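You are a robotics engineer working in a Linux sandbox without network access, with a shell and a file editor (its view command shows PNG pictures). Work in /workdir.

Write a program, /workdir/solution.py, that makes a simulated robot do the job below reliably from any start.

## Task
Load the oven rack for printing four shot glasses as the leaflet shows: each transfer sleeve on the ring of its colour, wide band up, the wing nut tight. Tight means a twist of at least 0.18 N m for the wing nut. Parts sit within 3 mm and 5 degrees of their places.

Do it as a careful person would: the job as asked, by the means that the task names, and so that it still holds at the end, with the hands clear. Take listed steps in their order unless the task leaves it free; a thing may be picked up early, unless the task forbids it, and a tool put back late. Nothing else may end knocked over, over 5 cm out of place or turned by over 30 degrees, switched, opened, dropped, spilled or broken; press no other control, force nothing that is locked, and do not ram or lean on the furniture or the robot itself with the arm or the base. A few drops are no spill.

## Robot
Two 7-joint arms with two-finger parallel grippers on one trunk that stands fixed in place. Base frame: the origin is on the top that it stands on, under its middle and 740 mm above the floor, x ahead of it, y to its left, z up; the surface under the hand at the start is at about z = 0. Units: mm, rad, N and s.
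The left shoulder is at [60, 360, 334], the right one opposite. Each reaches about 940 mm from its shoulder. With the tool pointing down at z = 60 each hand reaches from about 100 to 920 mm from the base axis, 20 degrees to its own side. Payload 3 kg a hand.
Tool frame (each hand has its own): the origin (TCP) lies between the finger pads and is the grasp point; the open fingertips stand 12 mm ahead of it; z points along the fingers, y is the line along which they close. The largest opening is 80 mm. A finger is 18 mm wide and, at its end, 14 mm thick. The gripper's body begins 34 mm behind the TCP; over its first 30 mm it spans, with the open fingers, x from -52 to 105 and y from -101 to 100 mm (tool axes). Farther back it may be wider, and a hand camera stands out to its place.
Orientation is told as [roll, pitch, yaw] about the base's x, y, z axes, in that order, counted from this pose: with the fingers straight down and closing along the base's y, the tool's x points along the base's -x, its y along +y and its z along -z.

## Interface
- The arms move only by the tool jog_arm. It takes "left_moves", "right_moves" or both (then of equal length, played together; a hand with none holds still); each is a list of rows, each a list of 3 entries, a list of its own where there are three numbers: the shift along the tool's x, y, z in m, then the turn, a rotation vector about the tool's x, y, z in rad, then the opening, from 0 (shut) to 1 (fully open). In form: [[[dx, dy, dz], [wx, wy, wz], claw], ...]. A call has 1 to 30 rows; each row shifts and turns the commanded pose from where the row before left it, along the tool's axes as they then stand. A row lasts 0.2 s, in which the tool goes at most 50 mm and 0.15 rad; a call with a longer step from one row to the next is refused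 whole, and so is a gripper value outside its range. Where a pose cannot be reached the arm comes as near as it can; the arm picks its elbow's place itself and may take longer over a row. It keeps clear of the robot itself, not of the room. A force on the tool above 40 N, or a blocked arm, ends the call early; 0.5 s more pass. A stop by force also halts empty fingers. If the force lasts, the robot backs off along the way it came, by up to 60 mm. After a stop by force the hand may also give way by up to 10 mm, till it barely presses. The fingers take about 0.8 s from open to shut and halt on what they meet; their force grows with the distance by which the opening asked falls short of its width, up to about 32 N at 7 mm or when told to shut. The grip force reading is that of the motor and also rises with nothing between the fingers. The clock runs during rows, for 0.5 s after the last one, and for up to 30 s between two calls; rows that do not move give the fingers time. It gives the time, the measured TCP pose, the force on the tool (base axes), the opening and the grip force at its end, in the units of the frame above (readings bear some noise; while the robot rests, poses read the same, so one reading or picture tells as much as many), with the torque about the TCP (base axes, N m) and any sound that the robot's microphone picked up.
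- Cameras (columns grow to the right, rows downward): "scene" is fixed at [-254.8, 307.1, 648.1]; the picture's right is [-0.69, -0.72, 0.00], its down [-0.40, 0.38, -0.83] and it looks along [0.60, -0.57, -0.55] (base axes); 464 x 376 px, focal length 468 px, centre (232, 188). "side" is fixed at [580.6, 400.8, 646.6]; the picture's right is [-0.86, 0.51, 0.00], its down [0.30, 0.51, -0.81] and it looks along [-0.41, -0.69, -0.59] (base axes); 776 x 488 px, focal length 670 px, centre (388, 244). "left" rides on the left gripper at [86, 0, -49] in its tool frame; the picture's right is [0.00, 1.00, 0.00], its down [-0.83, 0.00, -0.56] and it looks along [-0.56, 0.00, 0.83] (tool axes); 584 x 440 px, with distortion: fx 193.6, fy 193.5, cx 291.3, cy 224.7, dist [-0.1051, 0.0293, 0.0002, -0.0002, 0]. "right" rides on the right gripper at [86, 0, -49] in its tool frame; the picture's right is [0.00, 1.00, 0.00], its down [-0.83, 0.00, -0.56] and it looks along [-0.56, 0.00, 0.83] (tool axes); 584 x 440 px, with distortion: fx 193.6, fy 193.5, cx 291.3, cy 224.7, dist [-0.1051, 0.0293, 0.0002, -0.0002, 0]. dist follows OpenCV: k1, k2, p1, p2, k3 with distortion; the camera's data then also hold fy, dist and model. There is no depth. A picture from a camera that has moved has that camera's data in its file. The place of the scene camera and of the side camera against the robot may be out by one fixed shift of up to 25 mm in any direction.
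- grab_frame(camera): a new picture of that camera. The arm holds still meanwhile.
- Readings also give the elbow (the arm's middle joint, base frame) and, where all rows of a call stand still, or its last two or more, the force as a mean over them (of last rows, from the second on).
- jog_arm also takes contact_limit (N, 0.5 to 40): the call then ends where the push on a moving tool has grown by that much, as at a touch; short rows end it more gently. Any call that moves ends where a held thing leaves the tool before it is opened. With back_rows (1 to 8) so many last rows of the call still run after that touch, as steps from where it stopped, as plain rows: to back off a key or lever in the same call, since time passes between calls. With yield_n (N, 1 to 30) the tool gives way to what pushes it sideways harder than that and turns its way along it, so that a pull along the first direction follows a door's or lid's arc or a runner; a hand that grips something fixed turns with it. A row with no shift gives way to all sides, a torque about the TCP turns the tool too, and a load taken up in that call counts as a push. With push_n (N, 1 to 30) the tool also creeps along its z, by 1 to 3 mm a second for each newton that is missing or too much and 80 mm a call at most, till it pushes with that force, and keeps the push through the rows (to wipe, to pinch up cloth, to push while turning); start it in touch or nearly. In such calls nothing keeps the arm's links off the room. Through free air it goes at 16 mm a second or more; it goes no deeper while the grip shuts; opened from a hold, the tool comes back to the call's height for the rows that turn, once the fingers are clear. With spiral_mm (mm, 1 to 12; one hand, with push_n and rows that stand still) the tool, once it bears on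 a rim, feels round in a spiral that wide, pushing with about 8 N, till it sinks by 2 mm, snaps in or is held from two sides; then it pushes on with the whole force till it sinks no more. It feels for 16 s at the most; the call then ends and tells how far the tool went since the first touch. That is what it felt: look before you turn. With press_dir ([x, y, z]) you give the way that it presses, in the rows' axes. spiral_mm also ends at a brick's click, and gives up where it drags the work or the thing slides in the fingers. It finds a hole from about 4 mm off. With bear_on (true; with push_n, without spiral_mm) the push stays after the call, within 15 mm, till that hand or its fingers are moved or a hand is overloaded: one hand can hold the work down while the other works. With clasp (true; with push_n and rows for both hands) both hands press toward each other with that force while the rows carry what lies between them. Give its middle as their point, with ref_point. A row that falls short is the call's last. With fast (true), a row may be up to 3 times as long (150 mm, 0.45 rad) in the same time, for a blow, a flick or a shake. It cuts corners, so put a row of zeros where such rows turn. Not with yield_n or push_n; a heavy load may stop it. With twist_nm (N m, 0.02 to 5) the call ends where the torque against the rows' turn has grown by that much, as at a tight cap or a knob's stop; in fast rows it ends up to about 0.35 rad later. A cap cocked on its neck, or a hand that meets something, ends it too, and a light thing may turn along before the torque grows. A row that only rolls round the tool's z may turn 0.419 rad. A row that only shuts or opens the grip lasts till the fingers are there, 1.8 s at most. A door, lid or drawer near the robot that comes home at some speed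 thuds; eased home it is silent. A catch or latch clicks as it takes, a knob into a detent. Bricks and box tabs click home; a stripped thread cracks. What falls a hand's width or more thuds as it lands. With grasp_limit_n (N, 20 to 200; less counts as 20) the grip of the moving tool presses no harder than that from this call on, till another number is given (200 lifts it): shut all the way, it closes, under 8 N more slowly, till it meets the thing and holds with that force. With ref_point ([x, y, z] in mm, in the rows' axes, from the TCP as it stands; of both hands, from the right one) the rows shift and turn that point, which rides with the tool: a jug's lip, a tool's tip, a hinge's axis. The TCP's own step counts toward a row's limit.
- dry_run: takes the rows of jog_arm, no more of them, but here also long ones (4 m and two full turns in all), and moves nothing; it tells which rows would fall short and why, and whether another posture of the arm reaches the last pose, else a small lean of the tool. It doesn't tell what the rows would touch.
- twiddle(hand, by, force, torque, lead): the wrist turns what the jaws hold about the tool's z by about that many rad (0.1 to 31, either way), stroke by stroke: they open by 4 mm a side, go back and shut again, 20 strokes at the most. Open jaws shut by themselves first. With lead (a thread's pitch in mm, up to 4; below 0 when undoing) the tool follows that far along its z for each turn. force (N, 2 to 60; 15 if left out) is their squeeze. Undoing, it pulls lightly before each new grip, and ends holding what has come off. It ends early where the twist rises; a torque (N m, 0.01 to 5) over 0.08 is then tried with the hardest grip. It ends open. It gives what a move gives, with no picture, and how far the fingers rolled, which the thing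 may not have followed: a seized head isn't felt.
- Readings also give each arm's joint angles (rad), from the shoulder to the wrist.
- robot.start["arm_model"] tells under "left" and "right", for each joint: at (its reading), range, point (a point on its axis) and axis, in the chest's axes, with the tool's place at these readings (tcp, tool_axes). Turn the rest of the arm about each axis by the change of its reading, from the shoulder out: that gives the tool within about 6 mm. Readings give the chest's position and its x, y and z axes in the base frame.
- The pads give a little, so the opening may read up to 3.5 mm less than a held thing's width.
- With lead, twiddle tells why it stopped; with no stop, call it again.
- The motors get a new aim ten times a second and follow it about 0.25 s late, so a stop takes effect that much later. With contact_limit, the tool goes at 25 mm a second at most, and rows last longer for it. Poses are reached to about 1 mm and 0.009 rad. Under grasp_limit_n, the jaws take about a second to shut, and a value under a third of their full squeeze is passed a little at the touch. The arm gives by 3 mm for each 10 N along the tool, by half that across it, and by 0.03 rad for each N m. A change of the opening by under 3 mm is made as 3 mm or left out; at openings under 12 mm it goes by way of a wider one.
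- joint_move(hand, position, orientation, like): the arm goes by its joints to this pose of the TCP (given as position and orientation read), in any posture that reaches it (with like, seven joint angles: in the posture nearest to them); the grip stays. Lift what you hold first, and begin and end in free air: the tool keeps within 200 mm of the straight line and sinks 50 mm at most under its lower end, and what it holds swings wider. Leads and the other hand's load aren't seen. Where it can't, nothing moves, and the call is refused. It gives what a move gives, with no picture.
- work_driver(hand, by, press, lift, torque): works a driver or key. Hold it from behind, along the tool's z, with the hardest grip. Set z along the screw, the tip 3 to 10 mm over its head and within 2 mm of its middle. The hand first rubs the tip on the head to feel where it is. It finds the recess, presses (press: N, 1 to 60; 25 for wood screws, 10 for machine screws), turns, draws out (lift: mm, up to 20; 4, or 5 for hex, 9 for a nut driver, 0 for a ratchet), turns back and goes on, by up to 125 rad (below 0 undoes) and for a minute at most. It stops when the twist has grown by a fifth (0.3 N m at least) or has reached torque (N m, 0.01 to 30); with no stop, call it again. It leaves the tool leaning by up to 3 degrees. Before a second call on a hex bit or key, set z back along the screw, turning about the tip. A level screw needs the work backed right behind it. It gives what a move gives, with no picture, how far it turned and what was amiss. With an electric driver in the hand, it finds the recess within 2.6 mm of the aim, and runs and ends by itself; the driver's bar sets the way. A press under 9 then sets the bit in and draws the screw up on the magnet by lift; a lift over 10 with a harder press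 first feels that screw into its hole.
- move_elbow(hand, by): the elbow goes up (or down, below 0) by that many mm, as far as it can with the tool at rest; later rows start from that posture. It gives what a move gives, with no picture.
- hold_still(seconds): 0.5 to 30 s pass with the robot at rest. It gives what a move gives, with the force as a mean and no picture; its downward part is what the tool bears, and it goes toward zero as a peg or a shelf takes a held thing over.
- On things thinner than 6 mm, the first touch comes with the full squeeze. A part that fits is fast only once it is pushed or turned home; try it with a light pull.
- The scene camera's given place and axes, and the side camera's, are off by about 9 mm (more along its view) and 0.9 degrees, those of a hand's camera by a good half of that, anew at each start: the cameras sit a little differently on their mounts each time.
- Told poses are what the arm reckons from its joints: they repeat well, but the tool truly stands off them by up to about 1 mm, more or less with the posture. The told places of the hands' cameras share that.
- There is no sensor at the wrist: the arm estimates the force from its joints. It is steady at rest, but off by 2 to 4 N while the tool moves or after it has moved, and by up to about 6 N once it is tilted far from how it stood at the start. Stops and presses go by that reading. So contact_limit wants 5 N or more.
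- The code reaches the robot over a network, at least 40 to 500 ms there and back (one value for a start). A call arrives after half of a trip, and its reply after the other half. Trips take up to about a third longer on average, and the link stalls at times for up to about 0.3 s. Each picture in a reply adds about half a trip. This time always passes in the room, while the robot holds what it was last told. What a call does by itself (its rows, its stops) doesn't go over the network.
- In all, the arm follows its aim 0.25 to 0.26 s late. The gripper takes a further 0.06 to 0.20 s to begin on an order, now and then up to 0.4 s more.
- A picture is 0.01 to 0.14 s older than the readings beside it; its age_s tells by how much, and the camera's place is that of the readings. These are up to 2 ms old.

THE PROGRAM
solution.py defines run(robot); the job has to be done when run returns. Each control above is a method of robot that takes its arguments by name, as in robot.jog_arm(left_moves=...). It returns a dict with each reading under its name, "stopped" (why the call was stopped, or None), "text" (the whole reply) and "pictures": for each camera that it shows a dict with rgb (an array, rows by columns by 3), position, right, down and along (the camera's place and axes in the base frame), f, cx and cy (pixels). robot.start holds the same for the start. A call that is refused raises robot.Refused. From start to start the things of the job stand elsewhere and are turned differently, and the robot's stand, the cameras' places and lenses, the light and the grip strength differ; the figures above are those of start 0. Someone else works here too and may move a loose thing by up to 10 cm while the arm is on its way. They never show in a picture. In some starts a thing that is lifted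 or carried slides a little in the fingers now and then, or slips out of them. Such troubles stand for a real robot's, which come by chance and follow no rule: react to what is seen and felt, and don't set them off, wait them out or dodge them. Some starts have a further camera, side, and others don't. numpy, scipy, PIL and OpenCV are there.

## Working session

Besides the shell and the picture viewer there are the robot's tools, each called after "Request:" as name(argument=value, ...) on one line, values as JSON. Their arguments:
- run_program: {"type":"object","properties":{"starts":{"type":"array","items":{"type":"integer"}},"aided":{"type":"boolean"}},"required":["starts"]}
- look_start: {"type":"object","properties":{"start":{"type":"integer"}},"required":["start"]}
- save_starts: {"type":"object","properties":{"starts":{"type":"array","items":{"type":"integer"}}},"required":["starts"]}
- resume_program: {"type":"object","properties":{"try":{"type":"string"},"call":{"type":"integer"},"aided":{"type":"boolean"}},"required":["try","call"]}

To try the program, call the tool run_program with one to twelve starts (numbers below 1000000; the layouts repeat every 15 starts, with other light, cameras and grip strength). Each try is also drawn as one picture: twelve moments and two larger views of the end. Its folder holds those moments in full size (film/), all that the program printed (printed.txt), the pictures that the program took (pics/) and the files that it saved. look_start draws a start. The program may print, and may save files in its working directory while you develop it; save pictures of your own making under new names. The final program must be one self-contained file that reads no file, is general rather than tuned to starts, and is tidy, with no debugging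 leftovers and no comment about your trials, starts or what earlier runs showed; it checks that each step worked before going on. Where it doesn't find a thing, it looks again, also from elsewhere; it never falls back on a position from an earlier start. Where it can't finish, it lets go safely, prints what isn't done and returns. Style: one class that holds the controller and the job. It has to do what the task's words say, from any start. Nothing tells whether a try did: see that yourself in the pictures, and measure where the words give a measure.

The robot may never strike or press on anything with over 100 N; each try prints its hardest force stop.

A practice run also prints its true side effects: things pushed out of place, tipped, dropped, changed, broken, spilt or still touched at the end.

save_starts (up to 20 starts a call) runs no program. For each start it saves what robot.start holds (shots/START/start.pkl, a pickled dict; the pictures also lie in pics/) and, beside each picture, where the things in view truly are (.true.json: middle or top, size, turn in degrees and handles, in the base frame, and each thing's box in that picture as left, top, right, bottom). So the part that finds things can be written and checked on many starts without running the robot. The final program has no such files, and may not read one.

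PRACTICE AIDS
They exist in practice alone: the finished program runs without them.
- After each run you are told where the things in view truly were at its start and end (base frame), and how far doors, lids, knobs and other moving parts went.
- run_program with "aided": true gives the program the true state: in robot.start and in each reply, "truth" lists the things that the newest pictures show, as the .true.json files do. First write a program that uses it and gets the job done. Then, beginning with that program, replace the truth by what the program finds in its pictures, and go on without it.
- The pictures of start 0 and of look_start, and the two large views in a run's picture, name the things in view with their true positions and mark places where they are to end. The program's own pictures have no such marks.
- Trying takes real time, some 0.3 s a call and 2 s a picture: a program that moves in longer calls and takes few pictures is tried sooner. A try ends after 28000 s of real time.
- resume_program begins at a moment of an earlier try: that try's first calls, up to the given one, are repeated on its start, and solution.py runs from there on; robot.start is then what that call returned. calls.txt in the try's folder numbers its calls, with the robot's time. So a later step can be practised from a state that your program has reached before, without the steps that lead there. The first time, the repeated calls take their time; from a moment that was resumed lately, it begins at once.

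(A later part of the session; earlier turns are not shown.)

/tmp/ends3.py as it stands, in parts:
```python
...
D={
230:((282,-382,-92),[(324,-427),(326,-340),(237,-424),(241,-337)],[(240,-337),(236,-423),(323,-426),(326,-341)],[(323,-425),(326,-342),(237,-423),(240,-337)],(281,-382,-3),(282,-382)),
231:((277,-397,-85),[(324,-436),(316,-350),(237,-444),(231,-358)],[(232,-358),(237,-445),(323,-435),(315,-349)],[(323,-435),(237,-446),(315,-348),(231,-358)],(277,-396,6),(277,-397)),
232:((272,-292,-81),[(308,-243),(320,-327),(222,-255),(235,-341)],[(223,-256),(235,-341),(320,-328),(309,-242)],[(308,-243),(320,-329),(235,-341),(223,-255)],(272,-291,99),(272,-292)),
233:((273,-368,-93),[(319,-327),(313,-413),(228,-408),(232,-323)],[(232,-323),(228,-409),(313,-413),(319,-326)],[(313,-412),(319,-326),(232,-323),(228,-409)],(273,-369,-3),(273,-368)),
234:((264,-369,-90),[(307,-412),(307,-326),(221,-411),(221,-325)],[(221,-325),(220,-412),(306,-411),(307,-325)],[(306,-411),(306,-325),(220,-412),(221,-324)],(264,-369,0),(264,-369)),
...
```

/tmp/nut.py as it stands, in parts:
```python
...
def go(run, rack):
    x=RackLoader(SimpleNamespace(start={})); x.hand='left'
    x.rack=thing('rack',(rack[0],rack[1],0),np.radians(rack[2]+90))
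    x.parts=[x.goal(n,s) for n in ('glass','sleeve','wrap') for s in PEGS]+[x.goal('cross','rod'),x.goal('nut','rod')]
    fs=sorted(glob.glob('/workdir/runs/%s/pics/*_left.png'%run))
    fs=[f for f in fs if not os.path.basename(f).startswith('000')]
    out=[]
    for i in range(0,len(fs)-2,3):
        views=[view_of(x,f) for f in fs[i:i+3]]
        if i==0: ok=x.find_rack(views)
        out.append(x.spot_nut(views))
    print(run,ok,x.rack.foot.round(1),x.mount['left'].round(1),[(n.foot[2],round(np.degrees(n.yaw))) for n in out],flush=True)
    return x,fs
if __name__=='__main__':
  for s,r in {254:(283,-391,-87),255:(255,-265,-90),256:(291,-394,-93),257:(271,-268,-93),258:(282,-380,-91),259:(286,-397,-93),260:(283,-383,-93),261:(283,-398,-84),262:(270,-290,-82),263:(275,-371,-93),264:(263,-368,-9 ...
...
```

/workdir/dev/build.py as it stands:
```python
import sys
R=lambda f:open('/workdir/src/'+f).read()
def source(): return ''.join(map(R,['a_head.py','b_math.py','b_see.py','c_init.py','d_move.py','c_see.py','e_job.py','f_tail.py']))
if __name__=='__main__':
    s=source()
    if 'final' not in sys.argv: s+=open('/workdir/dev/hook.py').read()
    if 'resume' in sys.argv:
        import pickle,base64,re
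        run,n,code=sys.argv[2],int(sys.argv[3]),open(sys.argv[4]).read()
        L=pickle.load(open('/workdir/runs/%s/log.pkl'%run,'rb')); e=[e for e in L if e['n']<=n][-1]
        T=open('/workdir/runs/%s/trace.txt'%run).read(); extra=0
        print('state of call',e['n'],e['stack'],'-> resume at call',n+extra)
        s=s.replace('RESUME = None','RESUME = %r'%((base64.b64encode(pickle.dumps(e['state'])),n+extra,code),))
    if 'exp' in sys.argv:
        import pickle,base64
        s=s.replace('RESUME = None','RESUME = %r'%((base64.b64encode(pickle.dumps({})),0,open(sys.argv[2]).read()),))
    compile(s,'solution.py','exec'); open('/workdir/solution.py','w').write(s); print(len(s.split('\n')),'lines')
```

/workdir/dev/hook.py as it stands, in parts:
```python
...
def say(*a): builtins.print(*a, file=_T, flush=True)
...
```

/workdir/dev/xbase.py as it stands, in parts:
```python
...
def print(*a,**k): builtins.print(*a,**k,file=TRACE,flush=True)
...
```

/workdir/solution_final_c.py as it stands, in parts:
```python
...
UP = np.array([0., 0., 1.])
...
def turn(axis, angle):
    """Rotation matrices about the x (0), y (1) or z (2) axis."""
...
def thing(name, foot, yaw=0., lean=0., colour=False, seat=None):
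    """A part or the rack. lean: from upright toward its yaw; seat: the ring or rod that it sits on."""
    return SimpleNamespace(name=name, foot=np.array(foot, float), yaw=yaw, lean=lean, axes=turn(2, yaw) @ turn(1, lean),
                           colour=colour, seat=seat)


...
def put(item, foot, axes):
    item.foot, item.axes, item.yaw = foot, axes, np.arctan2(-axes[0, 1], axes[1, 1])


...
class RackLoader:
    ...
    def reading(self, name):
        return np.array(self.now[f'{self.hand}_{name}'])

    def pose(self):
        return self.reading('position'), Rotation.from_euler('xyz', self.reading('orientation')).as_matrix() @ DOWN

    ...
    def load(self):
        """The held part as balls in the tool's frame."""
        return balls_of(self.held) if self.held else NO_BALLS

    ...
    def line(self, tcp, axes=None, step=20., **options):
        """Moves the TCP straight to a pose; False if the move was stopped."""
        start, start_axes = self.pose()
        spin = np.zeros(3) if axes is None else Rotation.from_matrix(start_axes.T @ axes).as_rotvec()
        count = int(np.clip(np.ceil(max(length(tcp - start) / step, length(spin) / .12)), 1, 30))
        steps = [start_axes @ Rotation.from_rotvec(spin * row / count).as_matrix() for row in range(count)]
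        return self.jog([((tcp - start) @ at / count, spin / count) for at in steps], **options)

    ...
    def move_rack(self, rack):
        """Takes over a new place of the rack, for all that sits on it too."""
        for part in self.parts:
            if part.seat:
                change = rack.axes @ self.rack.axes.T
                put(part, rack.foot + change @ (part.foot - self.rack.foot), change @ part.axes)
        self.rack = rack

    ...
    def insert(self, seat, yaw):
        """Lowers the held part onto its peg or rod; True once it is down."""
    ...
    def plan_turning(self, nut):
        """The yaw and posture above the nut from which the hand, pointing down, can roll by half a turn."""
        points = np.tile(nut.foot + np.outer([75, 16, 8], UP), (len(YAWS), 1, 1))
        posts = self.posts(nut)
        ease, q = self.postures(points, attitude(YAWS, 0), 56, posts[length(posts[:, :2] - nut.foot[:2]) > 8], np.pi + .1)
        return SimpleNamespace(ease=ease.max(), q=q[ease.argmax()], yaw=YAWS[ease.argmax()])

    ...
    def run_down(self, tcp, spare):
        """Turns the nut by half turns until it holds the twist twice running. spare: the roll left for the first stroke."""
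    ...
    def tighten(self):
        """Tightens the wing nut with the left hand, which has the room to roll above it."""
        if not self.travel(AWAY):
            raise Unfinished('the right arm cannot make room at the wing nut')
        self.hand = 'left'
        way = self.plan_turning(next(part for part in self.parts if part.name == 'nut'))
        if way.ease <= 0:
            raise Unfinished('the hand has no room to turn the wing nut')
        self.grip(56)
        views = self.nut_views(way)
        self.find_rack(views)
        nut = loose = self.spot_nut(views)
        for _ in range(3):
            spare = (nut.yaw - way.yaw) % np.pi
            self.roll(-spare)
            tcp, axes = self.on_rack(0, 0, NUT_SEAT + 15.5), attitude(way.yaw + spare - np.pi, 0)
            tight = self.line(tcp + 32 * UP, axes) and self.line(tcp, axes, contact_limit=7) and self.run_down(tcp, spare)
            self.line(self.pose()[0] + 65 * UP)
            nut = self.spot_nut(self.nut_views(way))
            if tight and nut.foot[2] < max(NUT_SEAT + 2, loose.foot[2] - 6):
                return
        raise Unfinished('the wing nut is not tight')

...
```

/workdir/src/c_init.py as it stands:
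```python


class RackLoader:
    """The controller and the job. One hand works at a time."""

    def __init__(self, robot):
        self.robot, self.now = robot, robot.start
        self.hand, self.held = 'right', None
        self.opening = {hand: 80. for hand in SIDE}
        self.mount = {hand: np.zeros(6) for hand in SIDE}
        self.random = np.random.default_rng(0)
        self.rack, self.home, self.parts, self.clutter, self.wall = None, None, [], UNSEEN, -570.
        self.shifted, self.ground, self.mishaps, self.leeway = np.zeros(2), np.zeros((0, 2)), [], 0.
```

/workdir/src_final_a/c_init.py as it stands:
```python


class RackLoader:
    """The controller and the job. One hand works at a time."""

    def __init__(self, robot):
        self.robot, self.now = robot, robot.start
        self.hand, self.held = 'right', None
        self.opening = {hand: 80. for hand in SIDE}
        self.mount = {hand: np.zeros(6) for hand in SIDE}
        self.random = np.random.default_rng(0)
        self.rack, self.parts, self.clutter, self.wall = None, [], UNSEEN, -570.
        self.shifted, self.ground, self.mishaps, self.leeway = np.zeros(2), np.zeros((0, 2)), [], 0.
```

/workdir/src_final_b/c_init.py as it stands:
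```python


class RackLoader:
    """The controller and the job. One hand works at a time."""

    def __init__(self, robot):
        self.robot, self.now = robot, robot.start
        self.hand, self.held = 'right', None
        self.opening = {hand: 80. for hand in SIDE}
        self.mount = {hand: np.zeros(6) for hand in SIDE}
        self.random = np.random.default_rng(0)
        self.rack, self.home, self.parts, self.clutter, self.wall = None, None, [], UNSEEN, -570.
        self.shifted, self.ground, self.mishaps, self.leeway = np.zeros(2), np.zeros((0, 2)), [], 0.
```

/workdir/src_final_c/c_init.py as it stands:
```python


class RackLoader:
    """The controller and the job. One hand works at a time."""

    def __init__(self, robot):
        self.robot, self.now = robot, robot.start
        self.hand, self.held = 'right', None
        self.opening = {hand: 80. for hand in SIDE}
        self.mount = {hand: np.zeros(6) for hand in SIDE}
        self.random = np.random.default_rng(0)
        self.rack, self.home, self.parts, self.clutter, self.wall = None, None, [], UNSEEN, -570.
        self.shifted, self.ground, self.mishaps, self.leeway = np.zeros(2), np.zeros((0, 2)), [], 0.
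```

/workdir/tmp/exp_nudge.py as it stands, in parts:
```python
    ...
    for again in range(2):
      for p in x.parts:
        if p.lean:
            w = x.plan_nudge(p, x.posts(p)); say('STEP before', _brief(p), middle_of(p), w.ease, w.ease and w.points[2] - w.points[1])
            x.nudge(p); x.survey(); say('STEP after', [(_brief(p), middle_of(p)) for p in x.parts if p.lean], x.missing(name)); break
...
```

Request:
run_program(starts=[258], aided=true)

```text
start 258: the program ran to its end; ended at 803 s after 611 calls; force stops 0; side effects: none; picture: runs/075_start258/film.png
truly, at the start (base frame, mm): oven rack middle [261.0, -397.0, 59.0], turned -90.0 degrees; sunrise transfer sleeve middle [359.0, -591.0, 37.0], turned -79.0 degrees; silicone wrap middle [229.0, -237.0, 32.0], turned -90.0 degrees; white shot glass middle [383.0, -430.0, 40.0], turned -91.0 degrees; flower transfer sleeve middle [209.0, -601.0, 37.0], turned -93.0 degrees; silicone wrap middle [117.0, -171.0, 32.0], turned -60.0 degrees; white shot glass middle [466.0, -409.0, 40.0], turned -71.0 degrees; mountain transfer sleeve middle [452.0, -551.0, 37.0], turned -60.0 degrees; silicone wrap middle [317.0, -263.0, 32.0], turned -82.0 degrees; white shot glass middle [450.0, -477.0, 40.0], turned -73.0 degrees; wave transfer sleeve middle [277.0, -615.0, 37.0], turned -49.0 degrees; silicone wrap middle [287.0, -151.0, 32.0], turned -73.0 degrees; hold-down cross middle [435.0, -229.0, 8.0], turned -83.0 degrees; wing nut middle [451.0, -331.0, 11.0], turned -10.0 degrees; shipping label middle [412.0, -65.0, 75.0], turned -90.0 degrees; label feeder middle [438.0, -65.0, 38.0], turned -90.0 degrees
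truly, at the end (base frame, mm): oven rack middle [282.0, -380.0, 59.0], turned -89.0 degrees; white shot glass middle [325.0, -423.0, 48.0], turned -127.0 degrees; sunrise transfer sleeve middle [237.0, -338.0, 45.0], turned -99.0 degrees; silicone wrap middle [325.0, -336.0, 40.0], turned -169.0 degrees; white shot glass middle [325.0, -337.0, 48.0], turned -58.0 degrees; flower transfer sleeve middle [239.0, -423.0, 45.0], turned -176.0 degrees; silicone wrap middle [325.0, -422.0, 40.0], turned -126.0 degrees; white shot glass middle [238.0, -338.0, 48.0], turned -175.0 degrees; mountain transfer sleeve middle [324.0, -422.0, 45.0], turned -177.0 degrees; silicone wrap middle [239.0, -423.0, 40.0], turned -135.0 degrees; white shot glass middle [240.0, -423.0, 48.0], turned 131.0 degrees; wave transfer sleeve middle [325.0, -336.0, 45.0], turned -71.0 degrees; silicone wrap middle [236.0, -338.0, 40.0], turned -136.0 degrees; hold-down cross middle [281.0, -380.0, 96.0], turned 1.0 degrees; wing nut middle [282.0, -380.0, 115.0], turned 154.0 degrees
The rack is loaded and the wing nut is tight.
```

```bash
cd /workdir; cp solution_final_b.py solution.py; grep -a -n '> tighten' runs/075_start258/trace.txt; grep -a 'refit <rack' runs/075_start258/trace.txt | tail -8 | cut -c1-200; sed -n '/> tighten/,$p' runs/075_start258/trace.txt | grep -av 'JM extra' | cut -c1-210 | (head -30; echo ...; tail -32)
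```

```text
1328:> tighten 
     < refit <rack [ 281.92 -379.32    1.16] y1 q0.83> [view] [8 6 4 2.50 1.50] 0.00 = <rack [ 281.95 -379.42    1.16] y1 q0.86>
     < refit <rack [ 281.95 -379.42    1.16] y1 q0.86> [view] [8 6 4 2.50 1.50] 0.00 = <rack [ 282.05 -379.62    1.16] y1 q0.80>
       < refit <rack [ 282.05 -379.62    1.16] y1 q0.80> [view] [8 6 4 2.50 1.50] 1 = <rack [ 281.83 -379.36    0.94] y1 q0.82>
       < refit <rack [ 281.83 -379.36    0.94] y1 q0.82> [view] [8 6 4 2.50 1.50] 1 = <rack [ 282.06 -379.31    0.67] y1 q0.75>
       < refit <rack [ 282.06 -379.31    0.67] y1 q0.75> [view] [8 6 4 2.50 1.50] 1 = <rack [ 281.69 -379.39    0.99] y1 q0.76>
       < refit <rack [ 281.69 -379.39    0.99] y1 q0.76> [view] [8 6 4 2.50 1.50] 1 = <rack [ 282.16 -379.43    1.05] y1 q0.76>
       < refit <rack [ 282.16 -379.43    1.05] y1 q0.76> [view] [8 6 4 2.50 1.50] 1 = <rack [ 281.69 -379.67    0.79] y1 q0.82>
       < refit <rack [ 281.69 -379.67    0.79] y1 q0.82> [view] [8 6 4 2.50 1.50] 1 = <rack [ 281.82 -379.5     1.09] y1 q0.80>
> tighten 
      #515 joint r t608 [426.4, -266.1, 376.5] [-6, 17, 10] F [0.1, -1.8, -1.0] Tz -0.12 w 34.3 0.0 q [-0.9, -0.7, 1.0, 2.3, 0.4, 1.6, -0.4]   
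      #516 joint r t610 [379.9, -226.2, 617.8] [-8, -4, 15] F [0.4, -1.0, 0.1] Tz 0.04 w 34.3 0.0 q [-0.3, -0.7, 0.5, 1.9, 0.2, 1.8, -0.2]   
      #517 joint r t611 [287.3, -326.2, 790.3] [0, -20, 9] F [-1.0, 0.1, 1.8] Tz -0.07 w 34.3 0.0 q [0.1, -0.7, 0.0, 1.5, -0.0, 2.0, -0.0]   
 < plan_turning <nut [ 281.93 -379.69  112.05] y23 q0.87 @rod> = {ease=1.30 yaw=4.71}
      #518 jog_a l t612 [301.3, 359.8, 563.8] [0, 26, 0] F [1.3, 0.3, 0.0] Tz 0.1 w 55.9 0.0   
      #519 joint l t615 [478.3, 161.8, 490.2] [17, 23, -27] F [1.2, -0.7, 1.5] Tz 0.14 w 55.9 0.0 q [0.2, -0.0, 0.3, 1.7, -0.3, 1.9, -0.0]   
      #520 joint l t617 [467.8, -144.6, 345.1] [14, 16, -64] F [1.2, -0.7, 1.6] Tz 0.04 w 55.9 0.0 q [0.6, 0.5, 0.5, 1.4, -0.5, 1.6, -0.0]   
      #521 joint l t619 [281.6, -379.3, 186.7] [0, 0, -90] F [1.0, 0.0, 0.5] Tz -0.03 w 55.9 0.1 q [0.8, 1.1, 0.9, 1.0, -0.8, 1.3, 0.0]   
      #522 pic [151]
      #523 jog_a l t622 [281.9, -380.1, 187.0] [0, 0, -180] F [-0.1, -0.1, -0.3] Tz -0.06 w 55.9 0.0   
      #524 pic [152]
      #525 jog_a l t624 [281.4, -379.9, 187.0] [0, 0, 90] F [0.2, 0.6, 0.5] Tz 0.14 w 55.9 0.0   
      #526 pic [153]
 < nut_views {ease=1.30 yaw=4.71} = [view view view] (6s)
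  < calibrate <rack [ 281.82 -379.5     1.09] y1 q0.80> [view view view] = True
 < find_rack [view view view] = True
 < spot_nut [view view view] = <nut [ 280.85 -379.85  112.09] y23 @rod>
      #527 jog_a l t626 [281.7, -380.3, 187.1] [0, 0, -156] F [0.4, -0.2, 0.2] Tz -0.09 w 55.9 0.0   
      #528 jog_a l t627 [280.6, -379.6, 152.2] [0, 0, -157] F [0.3, 0.7, 1.2] Tz 0.13 w 55.9 0.0   
      #529 jog_a l t629 [281.5, -380.1, 121.3] [0, 0, -157] F [-0.6, -0.5, 1.4] Tz -0.03 w 55.9 0.1 {'contact_limit': 7}  
      #530 jog_a l t630 [281.4, -380.0, 120.9] [0, 0, -157] F [-0.9, -0.4, 0.9] Tz -0.02 w 17.5 22.4   
      #531 jog_a l t634 [281.7, -379.3, 120.4] [0, 0, 89] F [0.3, -0.2, 0.0] Tz -0.04 w 17.5 21.6 {'twist_nm': 0.3}  
      #532 jog_a l t635 [281.4, -379.8, 121.1] [0, 0, 89] F [1.0, -0.1, 0.0] Tz -0.04 w 56.4 0.1   
      #533 jog_a l t638 [281.2, -380.2, 121.2] [0, 0, -90] F [1.6, 0.2, 0.2] Tz -0.07 w 56.4 0.1   
      #534 jog_a l t638 [281.1, -379.1, 120.0] [0, 0, -90] F [0.2, -0.4, 0.5] Tz 0.01 w 56.4 0.1   
      #535 jog_a l t640 [281.8, -379.2, 120.2] [0, 0, -90] F [2.9, -0.4, 0.1] Tz 0.09 w 17.5 22.1   
      #536 jog_a l t645 [281.7, -378.5, 119.6] [0, 0, 90] F [3.3, 5.4, 0.9] Tz 0.01 w 16.3 22.2 {'twist_nm': 0.3}  
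      #537 jog_a l t647 [281.7, -378.4, 119.6] [0, 0, 90] F [0.9, 1.0, 0.9] Tz 0.0 w 56.4 0.0   
      #538 jog_a l t650 [280.6, -379.5, 119.9] [0, 0, -89] F [2.0, 0.1, 0.0] Tz 0.0 w 56.4 0.0   
...
.1 22.1   
      #591 jog_a l t776 [281.5, -379.6, 120.2] [0, 0, 133] F [-0.7, -0.2, 0.4] Tz 0.07 w 16.8 21.3 {'twist_nm': 0.3} STOP stopped in row 20 (left hand): the torque grew by the amount asked; the commanded pose i
      #592 jog_a l t778 [281.5, -379.7, 120.2] [0, 0, 127] F [0.7, 0.5, 0.3] Tz 0.26 w 17.0 21.9   
      #593 jog_a l t779 [281.5, -379.7, 120.1] [0, 0, 127] F [0.8, 0.1, 0.3] Tz -0.05 w 56.1 0.1   
      #594 jog_a l t780 [281.5, -379.7, 120.1] [0, 0, 127] F [0.6, 0.3, 0.4] Tz 0.11 w 17.2 22.3   
      #595 jog_a l t781 [281.5, -379.7, 120.1] [0, 0, 123] F [0.9, 0.3, 0.3] Tz 0.14 w 16.8 22.0 {'twist_nm': 0.3} STOP stopped in row 2 (left hand): the torque grew by the amount asked; the commanded pose is n
      #596 jog_a l t782 [281.5, -379.7, 120.1] [0, 0, 117] F [0.4, 0.3, 0.6] Tz 0.58 w 17.2 21.9   
      #597 jog_a l t784 [281.5, -379.7, 120.0] [0, 0, 117] F [0.4, -0.3, 0.4] Tz 0.02 w 56.4 0.1   
 < run_down [ 280.85 -379.85  120.59] 1.97 = True (197s)
      #598 jog_a l t785 [281.7, -379.8, 185.3] [0, 0, 117] F [0.0, 0.6, -0.2] Tz -0.07 w 56.4 0.1   
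      #599 joint l t787 [280.3, -379.9, 184.8] [0, 0, 168] F [-0.2, -0.6, -0.1] Tz 0.07 w 56.4 0.1 q [0.8, 1.2, 1.0, 1.0, -0.9, 1.4, -1.7]   
      #600 joint l t789 [280.4, -379.9, 185.3] [0, 0, -141] F [-0.1, 0.0, 0.7] Tz 0.0 w 56.4 0.0 q [0.8, 1.1, 0.9, 1.0, -0.8, 1.3, -0.9]   
      #601 joint l t791 [281.7, -379.8, 187.2] [0, 0, -90] F [1.8, 0.1, -0.2] Tz -0.1 w 56.4 0.1 q [0.8, 1.1, 0.9, 1.0, -0.8, 1.3, 0.0]   
      #602 pic [154]
        TRUTH mountain transfer sleeve [324.0, -422.0, 45.0] yaw -177.0 tilt 0 [8.0, 82.0]
        TRUTH wing nut [282.0, -380.0, 115.0] yaw 154.0 tilt 0 [104.0, 125.0]
      #603 jog_a l t793 [282.2, -379.5, 186.9] [0, 0, 180] F [0.4, 0.4, -0.4] Tz -0.01 w 56.4 0.0   
      #604 pic [155]
      #605 jog_a l t795 [282.2, -379.4, 187.0] [0, 0, 89] F [-0.8, -0.7, -0.3] Tz -0.05 w 56.4 0.0   
      #606 pic [156]
 < nut_views {ease=1.30 yaw=4.71} = [view view view] (4s)
 < spot_nut [view view view] = <nut [ 280.85 -379.85  104.59] y155 @rod>
< tighten  = None (213s)
> withdraw 
      #607 jog_a l t796 [282.1, -379.4, 187.2] [0, 0, 90] F [-0.1, 0.0, -0.4] Tz -0.06 w 56.4 0.2 {'contact_limit': 15}  
      #608 joint l t798 [415.4, -226.2, 293.5] [-19, -1, 148] F [0.7, -0.8, -0.1] Tz -0.07 w 56.4 0.0 q [0.6, 0.8, 0.9, 1.3, -0.8, 1.6, -2.3]   
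      #609 joint l t800 [494.4, -2.6, 406.2] [-25, 21, -147] F [0.6, -1.0, 1.9] Tz 0.05 w 56.4 0.1 q [0.4, 0.3, 0.6, 1.5, -0.5, 1.8, -1.5]   
      #610 joint l t801 [447.5, 221.6, 509.8] [-6, 32, -69] F [1.5, -0.8, 1.5] Tz -0.03 w 56.4 0.0 q [0.1, -0.1, 0.4, 1.8, -0.3, 2.0, -0.8]   
      #611 joint l t803 [301.5, 360.2, 563.2] [0, 26, 0] F [1.6, 0.5, -0.2] Tz 0.09 w 56.4 0.0 q [-0.0, -0.6, 0.0, 2.0, 0.0, 2.2, -0.0]   
< withdraw  = None
END real 661 s, robot 803 s, 611 calls, 157 pics
```

```bash
cd /workdir; cat > /tmp/e258.py <<'E'
x.hand='left'; x.opening['left']=56.; x.opening['right']=34.
say('at', x.reading('position'), np.degrees(x.reading('orientation')), x.reading('joint angles'))
tcp=x.pose()[0]
say('tight', x.run_down(tcp, 1.2))
x.line(tcp+65*UP)
E
python dev/build.py exp /tmp/e258.py
```

```text
1786 lines
```

Request:
resume_program(try="074_start258", call=691, aided=true)

```text
start 258: the program ran to its end; ended at 960 s after 9 calls; force stops 0; side effects: none; picture: runs/076_start258/film.png
truly, at the start (base frame, mm): oven rack middle [261.0, -397.0, 59.0], turned -90.0 degrees; sunrise transfer sleeve middle [359.0, -591.0, 37.0], turned -79.0 degrees; silicone wrap middle [229.0, -237.0, 32.0], turned -90.0 degrees; white shot glass middle [383.0, -430.0, 40.0], turned -91.0 degrees; flower transfer sleeve middle [209.0, -601.0, 37.0], turned -93.0 degrees; silicone wrap middle [117.0, -171.0, 32.0], turned -60.0 degrees; white shot glass middle [466.0, -409.0, 40.0], turned -71.0 degrees; mountain transfer sleeve middle [452.0, -551.0, 37.0], turned -60.0 degrees; silicone wrap middle [317.0, -263.0, 32.0], turned -82.0 degrees; white shot glass middle [450.0, -477.0, 40.0], turned -73.0 degrees; wave transfer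 sleeve middle [277.0, -615.0, 37.0], turned -49.0 degrees; silicone wrap middle [287.0, -151.0, 32.0], turned -73.0 degrees; hold-down cross middle [435.0, -229.0, 8.0], turned -83.0 degrees; wing nut middle [451.0, -331.0, 11.0], turned -10.0 degrees; shipping label middle [412.0, -65.0, 75.0], turned -90.0 degrees; label feeder middle [438.0, -65.0, 38.0], turned -90.0 degrees
truly, at the end (base frame, mm): oven rack middle [282.0, -380.0, 59.0], turned -91.0 degrees; sunrise transfer sleeve middle [240.0, -336.0, 45.0], turned -88.0 degrees; silicone wrap middle [327.0, -338.0, 40.0], turned 171.0 degrees; white shot glass middle [326.0, -338.0, 48.0], turned -115.0 degrees; flower transfer sleeve middle [239.0, -422.0, 45.0], turned -176.0 degrees; silicone wrap middle [325.0, -424.0, 40.0], turned -106.0 degrees; white shot glass middle [240.0, -336.0, 48.0], turned -177.0 degrees; mountain transfer sleeve middle [325.0, -423.0, 45.0], turned -172.0 degrees; silicone wrap middle [238.0, -422.0, 40.0], turned -128.0 degrees; white shot glass middle [239.0, -422.0, 48.0], turned 129.0 degrees; wave transfer sleeve middle [326.0, -338.0, 45.0], turned -74.0 degrees; silicone wrap middle [240.0, -336.0, 40.0], turned -137.0 degrees; hold-down cross middle [282.0, -379.0, 96.0], turned -1.0 degrees; wing nut middle [282.0, -380.0, 115.0], turned 128.0 degrees; leaflet middle [604.0, -344.0, 139.0], turned -88.0 degrees; shipping label middle [412.0, -65.0, 75.0], turned -90.0 degrees
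```

```bash
cd /workdir; cp solution_final_b.py solution.py; cut -c1-230 runs/076_start258/trace.txt; tail -12 runs/076_start258/calls.txt
```

```text
at [ 281.4 -379.4  121.1] [ -0.11  -0.17 143.12] [ 0.75  1.28  1.06  1.03 -1.04  1.32 -2.15]
      #1 jog_a l t950 [281.5, -379.3, 121.3] [0, 0, 143] F [0.9, 1.3, 0.2] Tz 0.13 w 17.2 22.2   
      #2 jog_a l t952 [281.7, -379.2, 121.3] [0, 0, 103] F [1.2, 0.2, 0.7] Tz 0.0 w 16.8 22.0 {'twist_nm': 0.3} STOP stopped in row 8 (left hand): the torque grew by the amount asked; the commanded pose is now the measured one 
      #3 jog_a l t953 [281.7, -379.5, 121.3] [0, 0, 98] F [0.6, 0.8, 0.5] Tz 0.74 w 17.5 22.1   
      #4 jog_a l t954 [281.7, -379.5, 121.2] [0, 0, 97] F [1.6, 0.2, 0.0] Tz 0.02 w 55.7 0.1   
      #5 jog_a l t956 [281.7, -379.5, 121.2] [0, 0, 98] F [1.1, 0.5, 0.6] Tz 0.47 w 17.7 22.1   
      #6 jog_a l t956 [281.7, -379.5, 121.1] [0, 0, 95] F [-0.3, 0.7, 1.4] Tz 0.07 w 17.0 21.5 {'twist_nm': 0.3} STOP stopped in row 2 (left hand): the torque grew by the amount asked; the commanded pose is now the measured one 
      #7 jog_a l t958 [281.7, -379.5, 121.1] [0, 0, 90] F [0.4, 0.5, 0.3] Tz 0.84 w 17.7 21.8   
      #8 jog_a l t959 [281.7, -379.5, 121.1] [0, 0, 89] F [2.2, -0.4, 0.3] Tz -0.08 w 55.7 0.1   
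< run_down [ 281.4 -379.4  121.1] 1.20 = True (15s)
tight True
      #9 jog_a l t960 [281.6, -379.4, 186.1] [0, 0, 89] F [0.1, -0.1, 0.7] Tz -0.15 w 55.7 0.0   
END real 15 s, robot 960 s, 9 calls, 0 pics
689 945.5 s jog_arm
690 946.5 s jog_arm
691 948.4 s jog_arm
692 949.6 s jog_arm
693 951.7 s jog_arm
694 952.9 s jog_arm
695 954.1 s jog_arm
696 955.5 s jog_arm
697 956.5 s jog_arm
698 957.8 s jog_arm
699 959.0 s jog_arm
700 960.4 s jog_arm
```

```bash
cd /workdir; cat > /tmp/nut4.py <<'E'
src=open('/tmp/nut.py').read().split("if __name__")[0].replace("(rack[0],rack[1],0)","(rack[0],rack[1],rack[3])")
src=src.replace("    fs=sorted(glob","    for p in x.parts:\n        put(p,p.foot+(*rng.normal(0,.9,2),0),turn(2,rng.normal(0,.015))@p.axes)\n    fs=sorted(glob")
import numpy as np
rng=np.random.default_rng(int(__import__('sys').argv[1]))
exec(src)
for k in range(8):
    go('074_start258',(282,-380,-91,1.4))
E
for i in 1 2 3; do python /tmp/nut4.py $i 2>&1 | sed 's/np.float64//g' > /tmp/n$i.txt & done; wait; cat /tmp/n[123].txt
```

```text
074_start258 True [ 281.4 -379.8    1.4] [ 3.1  6.9 -6.6  1.2 -2.5 -1.9] [((110.9), 23), ((104.4), 146), ((104.9), 138), ((103.9), 129)]
074_start258 True [ 281.4 -379.2    1.4] [-1.3  5.2 -8.5  0.1 -1.1 -0.6] [((110.9), 17), ((105.4), 143), ((105.4), 132), ((105.4), 126)]
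074_start258 True [ 281.1 -379.9    1.4] [-2.5  3.7 -9.3 -0.5 -0.6 -0.2] [((112.4), 14), ((104.9), 143), ((104.4), 132), ((104.9), 123)]
074_start258 True [ 281.7 -379.7    1.4] [-2.2  5.  -9.1  0.1 -0.7 -0.4] [((111.4), 14), ((105.4), 143), ((105.4), 132), ((105.4), 123)]
074_start258 True [ 281.8 -379.3    1.4] [-1.7  5.8 -7.6  0.6 -0.9 -0.5] [((111.9), 17), ((105.4), 143), ((105.4), 132), ((105.4), 123)]
074_start258 True [ 282.  -379.9    1.4] [-2.1  7.1 -8.8  1.  -0.8 -0.4] [((113.4), 14), ((106.4), 143), ((106.4), 132), ((106.9), 123)]
074_start258 True [ 281.3 -379.9    1.4] [-2.2  5.6 -8.8  0.3 -0.7 -0.4] [((113.4), 14), ((105.9), 143), ((105.9), 132), ((105.9), 123)]
074_start258 True [ 281.  -379.4    1.4] [-2.   4.5 -8.7 -0.1 -0.8 -0.4] [((110.4), 17), ((104.9), 143), ((104.9), 132), ((104.9), 123)]
074_start258 True [ 281.4 -379.9    1.4] [-2.1  5.6 -8.4  0.4 -0.7 -0.4] [((112.9), 14), ((105.9), 143), ((105.4), 132), ((105.9), 123)]
074_start258 True [ 281.2 -379.8    1.4] [-2.   4.6 -9.3 -0.2 -0.8 -0.3] [((112.9), 14), ((105.4), 143), ((105.4), 132), ((105.4), 123)]
074_start258 True [ 281.5 -379.6    1.4] [-2.1  5.8 -8.8  0.4 -0.7 -0.4] [((111.9), 14), ((105.9), 143), ((105.9), 132), ((105.9), 123)]
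074_start258 True [ 281.3 -379.7    1.4] [-0.9  0.7 -8.9 -1.5 -1.7  1.3] [((106.9), 14), ((102.4), 140), ((101.9), 129), ((102.4), 123)]
074_start258 True [ 280.2 -379.5    1.4] [-2.4  4.5 -8.6 -0.2 -0.6 -0.2] [((111.4), 17), ((104.9), 143), ((104.9), 132), ((104.9), 123)]
074_start258 True [ 281.4 -379.6    1.4] [ 0.2  2.6 -9.7 -0.9 -2.   0.9] [((108.9), 14), ((103.9), 143), ((103.4), 132), ((103.9), 123)]
074_start258 True [ 281.8 -379.6    1.4] [-2.5  5.6 -9.2  0.3 -0.5 -0.4] [((112.4), 14), ((105.9), 143), ((105.9), 132), ((105.9), 123)]
074_start258 True [ 281.3 -379.9    1.4] [ 0.7  0.3 -9.5 -1.7 -2.1  0.9] [((107.4), 14), ((101.9), 143), ((101.9), 132), ((101.9), 123)]
074_start258 True [ 281.7 -380.     1.4] [-2.4  6.6 -9.4  0.6 -0.6 -0.4] [((114.4), 14), ((106.9), 143), ((106.9), 132), ((106.9), 123)]
074_start258 True [ 281.3 -379.8    1.4] [-0.2  5.9 -8.2  0.5 -1.3 -0.9] [((111.4), 17), ((105.4), 143), ((105.4), 132), ((105.4), 126)]
074_start258 True [ 281.3 -379.8    1.4] [ -0.2   3.3 -10.4  -0.8  -1.9   1.2] [((109.9), 14), ((104.9), 140), ((104.9), 132), ((104.9), 123)]
074_start258 True [ 281.5 -379.9    1.4] [-2.7  5.6 -8.3  0.4 -0.5 -0.2] [((112.9), 14), ((105.9), 140), ((105.9), 132), ((105.9), 123)]
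074_start258 True [ 281.3 -380.     1.4] [-3.   5.5 -8.8  0.3 -0.4 -0.2] [((113.4), 14), ((105.9), 140), ((105.9), 132), ((105.9), 123)]
074_start258 True [ 281.3 -380.1    1.4] [-4.5  5.  -8.6  0.1  0.2  0.2] [((112.4), 11), ((104.9), 140), ((105.4), 129), ((105.4), 120)]
074_start258 True [ 281.7 -379.4    1.4] [-0.7  5.2 -8.4  0.2 -1.6  0.6] [((111.4), 14), ((105.9), 143), ((105.4), 132), ((105.4), 123)]
074_start258 True [ 281.  -379.1    1.4] [-1.5  4.6 -8.4 -0.1 -1.  -0.7] [((110.4), 17), ((104.9), 143), ((104.9), 132), ((104.9), 123)]
```

```bash
cd /workdir; python - <<'E'
import sys
sys.path.insert(0,'/workdir/dev'); from sub import sub
sub('e_job.py', """        self.hand = 'left'
        way = self.plan_turning(""", """        self.hand = 'left'
        self.move_rack(thing('rack', self.rack.foot * (1, 1, 0), self.rack.yaw))
        way = self.plan_turning(""", "loose.foot[2] - 6)", "loose.foot[2] - 4)")
E
python dev/build.py final; diff solution.py solution_final_c.py; awk 'length>130' solution.py; md5sum solution.py
cat > /tmp/ends4.py <<'E'
import numpy as np, re, sys
def report(D):
  for s,(r,g,sl,w,c,n) in D.items():
    a=np.radians(r[2]+90); R=np.array([[np.cos(a),-np.sin(a)],[np.sin(a),np.cos(a)]])
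    P=np.array([(-43,43),(-43,-43),(43,-43),(43,43)])@R.T+r[:2]
    near=lambda L:np.linalg.norm(np.array(L)[:,None]-P,axis=2).min(0)
    print(s,'glass %.1f sleeve %.1f wrap %.1f cross %.1f/%d deg nut %.1f'%(near(g).max(),np.linalg.norm(np.array(sl)-P,axis=1).max(),near(w).max(),np.hypot(c[0]-r[0],c[1]-r[1]),abs((c[2]-r[2]+45)%90-45),np.hypot(n[0]-r[0],n[1]-r[1])), near(w).round(1))
if __name__=='__main__': report({
254:((283,-391,-87),[(329,-431),(323,-345),(242,-436),(238,-349)],[(238,-349),(242,-436),(329,-430),(323,-346)],[(328,-430),(322,-346),(241,-436),(238,-349)],(282,-390,91),(283,-391)),
255:((255,-265,-90),[(298,-222),(297,-308),(212,-307),(212,-221)],[(212,-221),(211,-308),(297,-307),(299,-222)],[(299,-221),(297,-306),(212,-220),(212,-309)],(255,-264,0),(255,-265)),
256:((291,-394,-93),[(331,-439),(337,-353),(246,-435),(251,-349)],[(251,-350),(246,-435),(332,-439),(337,-353)],[(331,-439),(246,-436),(338,-353),(250,-349)],(292,-394,-3),(291,-394)),
257:((271,-268,-93),[(316,-227),(229,-223),(226,-309),(311,-312)],[(229,-223),(226,-309),(312,-313),(316,-227)],[(312,-314),(317,-227),(229,-223),(225,-308)],(271,-268,-2),(271,-268)),
258:((282,-380,-91),[(324,-423),(326,-338),(240,-336),(239,-422)],[(240,-336),(239,-422),(325,-423),(326,-338)],[(327,-338),(325,-424),(238,-422),(240,-336)],(282,-379,-1),(282,-380)),
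259:((286,-397,-93),[(328,-441),(331,-356),(242,-437),(245,-352)],[(246,-352),(243,-437),(329,-442),(332,-357)],[(328,-442),(333,-357),(242,-437),(246,-351)],(287,-397,-1),(286,-397)),
260:((283,-383,-93),[(324,-428),(328,-342),(238,-424),(242,-339)],[(242,-339),(237,-425),(324,-428),(328,-343)],[(324,-429),(328,-344),(237,-425),(242,-340)],(283,-384,-3),(283,-383)),
261:((283,-398,-84),[(329,-436),(321,-351),(244,-444),(236,-359)],[(236,-358),(243,-443),(330,-435),(322,-351)],[(330,-436),(243,-442),(322,-350),(236,-358)],(283,-397,5),(283,-398)),
262:((270,-290,-82),[(306,-241),(318,-326),(220,-254),(233,-338)],[(221,-253),(234,-337),(319,-327),(305,-242)],[(305,-241),(319,-327),(234,-338),(221,-252)],(270,-290,99),(270,-290)),
263:((275,-371,-93),[(316,-416),(320,-331),(234,-326),(230,-413)],[(233,-326),(230,-413),(316,-416),(320,-330)],[(321,-330),(316,-415),(230,-413),(233,-325)],(276,-371,-3),(275,-371)),
264:((263,-368,-91),[(306,-411),(306,-326),(219,-412),(220,-325)],[(220,-325),(218,-412),(305,-411),(305,-326)],[(305,-411),(305,-326),(219,-413),(220,-324)],(262,-368,0),(263,-368)),
266:((293,-383,-89),[(336,-425),(336,-340),(250,-427),(248,-341)],[(248,-341),(251,-427),(335,-425),(335,-339)],[(335,-424),(334,-339),(251,-427),(248,-341)],(293,-383,91),(293,-383))})
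E
python /tmp/ends4.py; echo; python /tmp/ends3.py | tail -28
```

```text
1714 lines
1589d1588
<         self.move_rack(thing('rack', self.rack.foot * (1, 1, 0), self.rack.yaw))
1604c1603
<             if tight and nut.foot[2] < max(NUT_SEAT + 2, loose.foot[2] - 4):
---
>             if tight and nut.foot[2] < max(NUT_SEAT + 2, loose.foot[2] - 6):
0d7eb9bc70f90f1131a4b5790cdf10cd  solution.py
254 glass 1.3 sleeve 1.9 wrap 1.7 cross 1.4/2 deg nut 0.0 [1.3 1.3 1.7 1.7]
255 glass 1.0 sleeve 1.4 wrap 2.2 cross 1.0/0 deg nut 0.0 [2.  1.  2.2 1.4]
256 glass 0.9 sleeve 1.4 wrap 1.8 cross 1.0/0 deg nut 0.0 [0.4 1.3 0.7 1.8]
257 glass 1.4 sleeve 1.3 wrap 1.3 cross 0.0/1 deg nut 0.0 [1.3 1.1 0.9 0.9]
258 glass 0.8 sleeve 1.1 wrap 1.3 cross 1.0/0 deg nut 0.0 [0.4 0.4 0.8 1.3]
259 glass 1.8 sleeve 2.3 wrap 1.9 cross 1.0/2 deg nut 0.0 [1.1 1.4 1.3 1.9]
260 glass 1.2 sleeve 1.5 wrap 2.2 cross 1.0/0 deg nut 0.0 [2.2 1.5 0.9 1.7]
261 glass 1.5 sleeve 2.8 wrap 3.7 cross 1.0/1 deg nut 0.0 [1.7 3.7 0.4 1. ]
262 glass 1.6 sleeve 1.7 wrap 1.7 cross 0.0/1 deg nut 0.0 [1.5 0.8 0.6 1.7]
263 glass 1.3 sleeve 1.3 wrap 1.5 cross 1.0/0 deg nut 0.0 [1.5 1.3 1.2 0.9]
264 glass 1.8 sleeve 2.2 wrap 2.8 cross 1.0/1 deg nut 0.0 [0.8 2.8 0.8 1.8]
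266 glass 1.3 sleeve 1.8 wrap 2.1 cross 0.0/0 deg nut 0.0 [1.3 0.4 2.1 1.3]

230 glass 0.7 sleeve 1.6 wrap 1.5 cross 1.0/1 deg nut 0.0
231 glass 1.0 sleeve 1.8 wrap 2.6 cross 1.0/1 deg nut 0.0
232 glass 1.5 sleeve 1.5 wrap 1.7 cross 1.0/0 deg nut 0.0
233 glass 0.9 sleeve 1.5 wrap 1.5 cross 1.0/0 deg nut 0.0
234 glass 1.0 sleeve 1.4 wrap 2.0 cross 0.0/0 deg nut 0.0
235 glass 1.6 sleeve 0.7 wrap 0.7 cross 1.0/0 deg nut 0.0
236 glass 1.1 sleeve 1.1 wrap 1.8 cross 1.0/0 deg nut 0.0
237 glass 1.2 sleeve 1.4 wrap 2.1 cross 1.0/0 deg nut 0.0
238 glass 1.0 sleeve 2.2 wrap 1.4 cross 0.0/1 deg nut 0.0
239 glass 1.1 sleeve 1.7 wrap 1.4 cross 0.0/0 deg nut 0.0
240 glass 1.4 sleeve 1.4 wrap 1.4 cross 1.0/0 deg nut 0.0
241 glass 1.1 sleeve 1.8 wrap 2.8 cross 0.0/0 deg nut 0.0
242 glass 1.5 sleeve 1.3 wrap 1.2 cross 0.0/0 deg nut 0.0
243 glass 1.3 sleeve 2.1 wrap 2.1 cross 1.0/0 deg nut 0.0
244 glass 1.6 sleeve 1.6 wrap 2.5 cross 1.0/0 deg nut 0.0
245 glass 1.2 sleeve 1.4 wrap 1.8 cross 0.0/0 deg nut 0.0
246 glass 1.1 sleeve 1.6 wrap 1.6 cross 1.0/0 deg nut 0.0
247 glass 1.3 sleeve 1.9 wrap 2.6 cross 0.0/0 deg nut 0.0
248 glass 1.3 sleeve 1.8 wrap 1.8 cross 1.0/0 deg nut 0.0
249 glass 1.8 sleeve 1.8 wrap 3.0 cross 0.0/0 deg nut 0.0
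250 glass 1.6 sleeve 0.7 wrap 1.5 cross 0.0/0 deg nut 0.0
251 glass 1.3 sleeve 1.8 wrap 3.3 cross 1.4/0 deg nut 0.0
252 glass 1.1 sleeve 0.9 wrap 1.3 cross 1.0/0 deg nut 0.0
253 glass 1.0 sleeve 1.4 wrap 1.0 cross 1.0/0 deg nut 0.0
g mean [[-0.0, 0.1], [-0.2, 0.1], [-0.2, -0.0], [-0.0, -0.1]] sd [[0.6, 0.6], [0.5, 0.8], [0.6, 0.6], [0.7, 0.4]]
s mean [[0.2, 0.2], [-0.1, -0.0], [-0.5, 0.2], [-0.1, 0.0]] sd [[0.5, 0.7], [0.8, 0.7], [0.7, 0.6], [1.1, 0.8]]
w mean [[0.0, 0.5], [-0.2, -0.3], [-0.6, 0.7], [-0.3, -0.2]] sd [[0.5, 1.0], [0.7, 0.8], [0.8, 1.0], [1.1, 1.1]]
```

```bash
cd /workdir; cat > /tmp/pin.py <<'E'
import json,glob,sys,numpy as np
from scipy.spatial.transform import Rotation
src=open('/tmp/ends4.py').read(); D=eval(src.split('report(')[-1][:-2])
rel=np.array([[0,1,0],[-.83,0,-.56],[-.56,0,.83]]).T
for s,(r,g,sl,w,c,n) in D.items():
    a=np.radians(r[2]+90); R=np.array([[np.cos(a),-np.sin(a)],[np.sin(a),np.cos(a)]])
    P=np.array([(-43,43),(-43,-43),(43,-43),(43,43)])@R.T+r[:2]
    W=np.array(w); W=W[np.linalg.norm(W[:,None]-P,axis=2).argmin(0)]
    got={}
    for f in sorted(glob.glob('runs/074_start%d/pics/*_right.json'%s)):
        j=json.load(open(f)); cam=np.stack([j['right'],j['down'],j['along']],1)
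        axes=Rotation.from_matrix(cam@np.linalg.inv(rel)).as_matrix(); pads=np.array(j['position'])-axes@[86,0,-49]+axes@[0,0,5]
        d=np.linalg.norm(P-pads[:2],axis=1)
        if d.min()<6 and 78<pads[2]<87: got[d.argmin()]=(pads,axes)
    line=[]
    for k,name in enumerate(('orange','pink','green','blue')):
        off=W[k]-P[k]
        if k in got:
            pads,axes=got[k]; y=axes[:2,1]; xx=np.array([y[1],-y[0]])
            line.append('%s dir%4.0f aim %+.1f along %+.1f across %+.1f'%(name,np.degrees(np.arctan2(y[1],y[0])),(pads[:2]-P[k])@y,off@y,off@xx))
        else: line.append('%s NONE %s'%(name,off.round(1)))
    print(s,' | '.join(line))
E
python /tmp/pin.py
```

```text
254 orange NONE [0.2 1.3] | pink dir   0 aim +0.5 along -1.3 across -0.2 | green dir  90 aim +0.6 along +1.7 across -0.2 | blue dir  97 aim +0.6 along +0.0 across -1.7
255 orange dir 142 aim -0.2 along +1.2 across +1.6 | pink NONE [ 0. -1.] | green dir  75 aim +0.1 along +1.7 across -1.5 | blue dir  98 aim -0.0 along +0.9 across +1.1
256 orange NONE [-0.3 -0.2] | pink dir   0 aim -0.1 along +0.2 across +1.3 | green dir  82 aim -1.0 along +0.1 across -0.7 | blue dir  90 aim -0.3 along +0.3 across +1.8
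257 orange dir 143 aim -0.3 along +0.9 across -0.9 | pink NONE [-0.8  0.7] | green dir  83 aim -0.7 along -0.8 across +0.4 | blue dir  90 aim -0.5 along +0.3 across +0.8
258 orange NONE [0.2 0.3] | pink dir  -0 aim +0.8 along -0.3 across -0.2 | green dir  82 aim +0.0 along -0.2 across +0.8 | blue dir 135 aim +0.7 along -1.1 across +0.7
259 orange NONE [0.7 0.8] | pink dir  -8 aim +1.5 along +1.1 across -0.8 | green dir  82 aim -0.9 along +0.4 across +1.3 | blue dir  90 aim -1.3 along -0.7 across +1.8
260 orange NONE [-0.3 -2.2] | pink dir   0 aim -0.2 along -0.8 across +1.3 | green dir  82 aim -1.5 along -0.8 across +0.4 | blue dir  90 aim -0.9 along -1.7 across -0.2
261 orange NONE [0.3 1.7] | pink dir  37 aim -0.5 along +0.6 across -3.6 | green dir  90 aim -0.1 along +0.3 across -0.3 | blue dir  97 aim -0.6 along +0.6 across +0.8
262 orange dir-172 aim -0.1 along +0.2 across +1.4 | pink dir  53 aim +0.6 along +0.8 across +0.1 | green dir  90 aim +1.6 along -0.4 across +0.4 | blue dir 105 aim +1.6 along +0.8 across -1.4
263 orange NONE [-1.3  0.8] | pink dir   0 aim +1.1 along +0.2 across +1.3 | green dir  75 aim -0.5 along +1.2 across -0.0 | blue dir  90 aim -0.4 along +0.3 across +0.8
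264 orange NONE [-0.8  0.3] | pink dir  45 aim -1.3 along -2.1 across +1.8 | green dir  82 aim -0.8 along +0.7 across -0.3 | blue dir  97 aim -0.9 along -0.0 across -1.8
266 orange NONE [-1.3 -0.2] | pink dir   0 aim +1.4 along +0.2 across +0.3 | green dir  82 aim +1.1 along +1.0 across -1.9 | blue dir  97 aim +2.4 along +0.4 across -1.2
```

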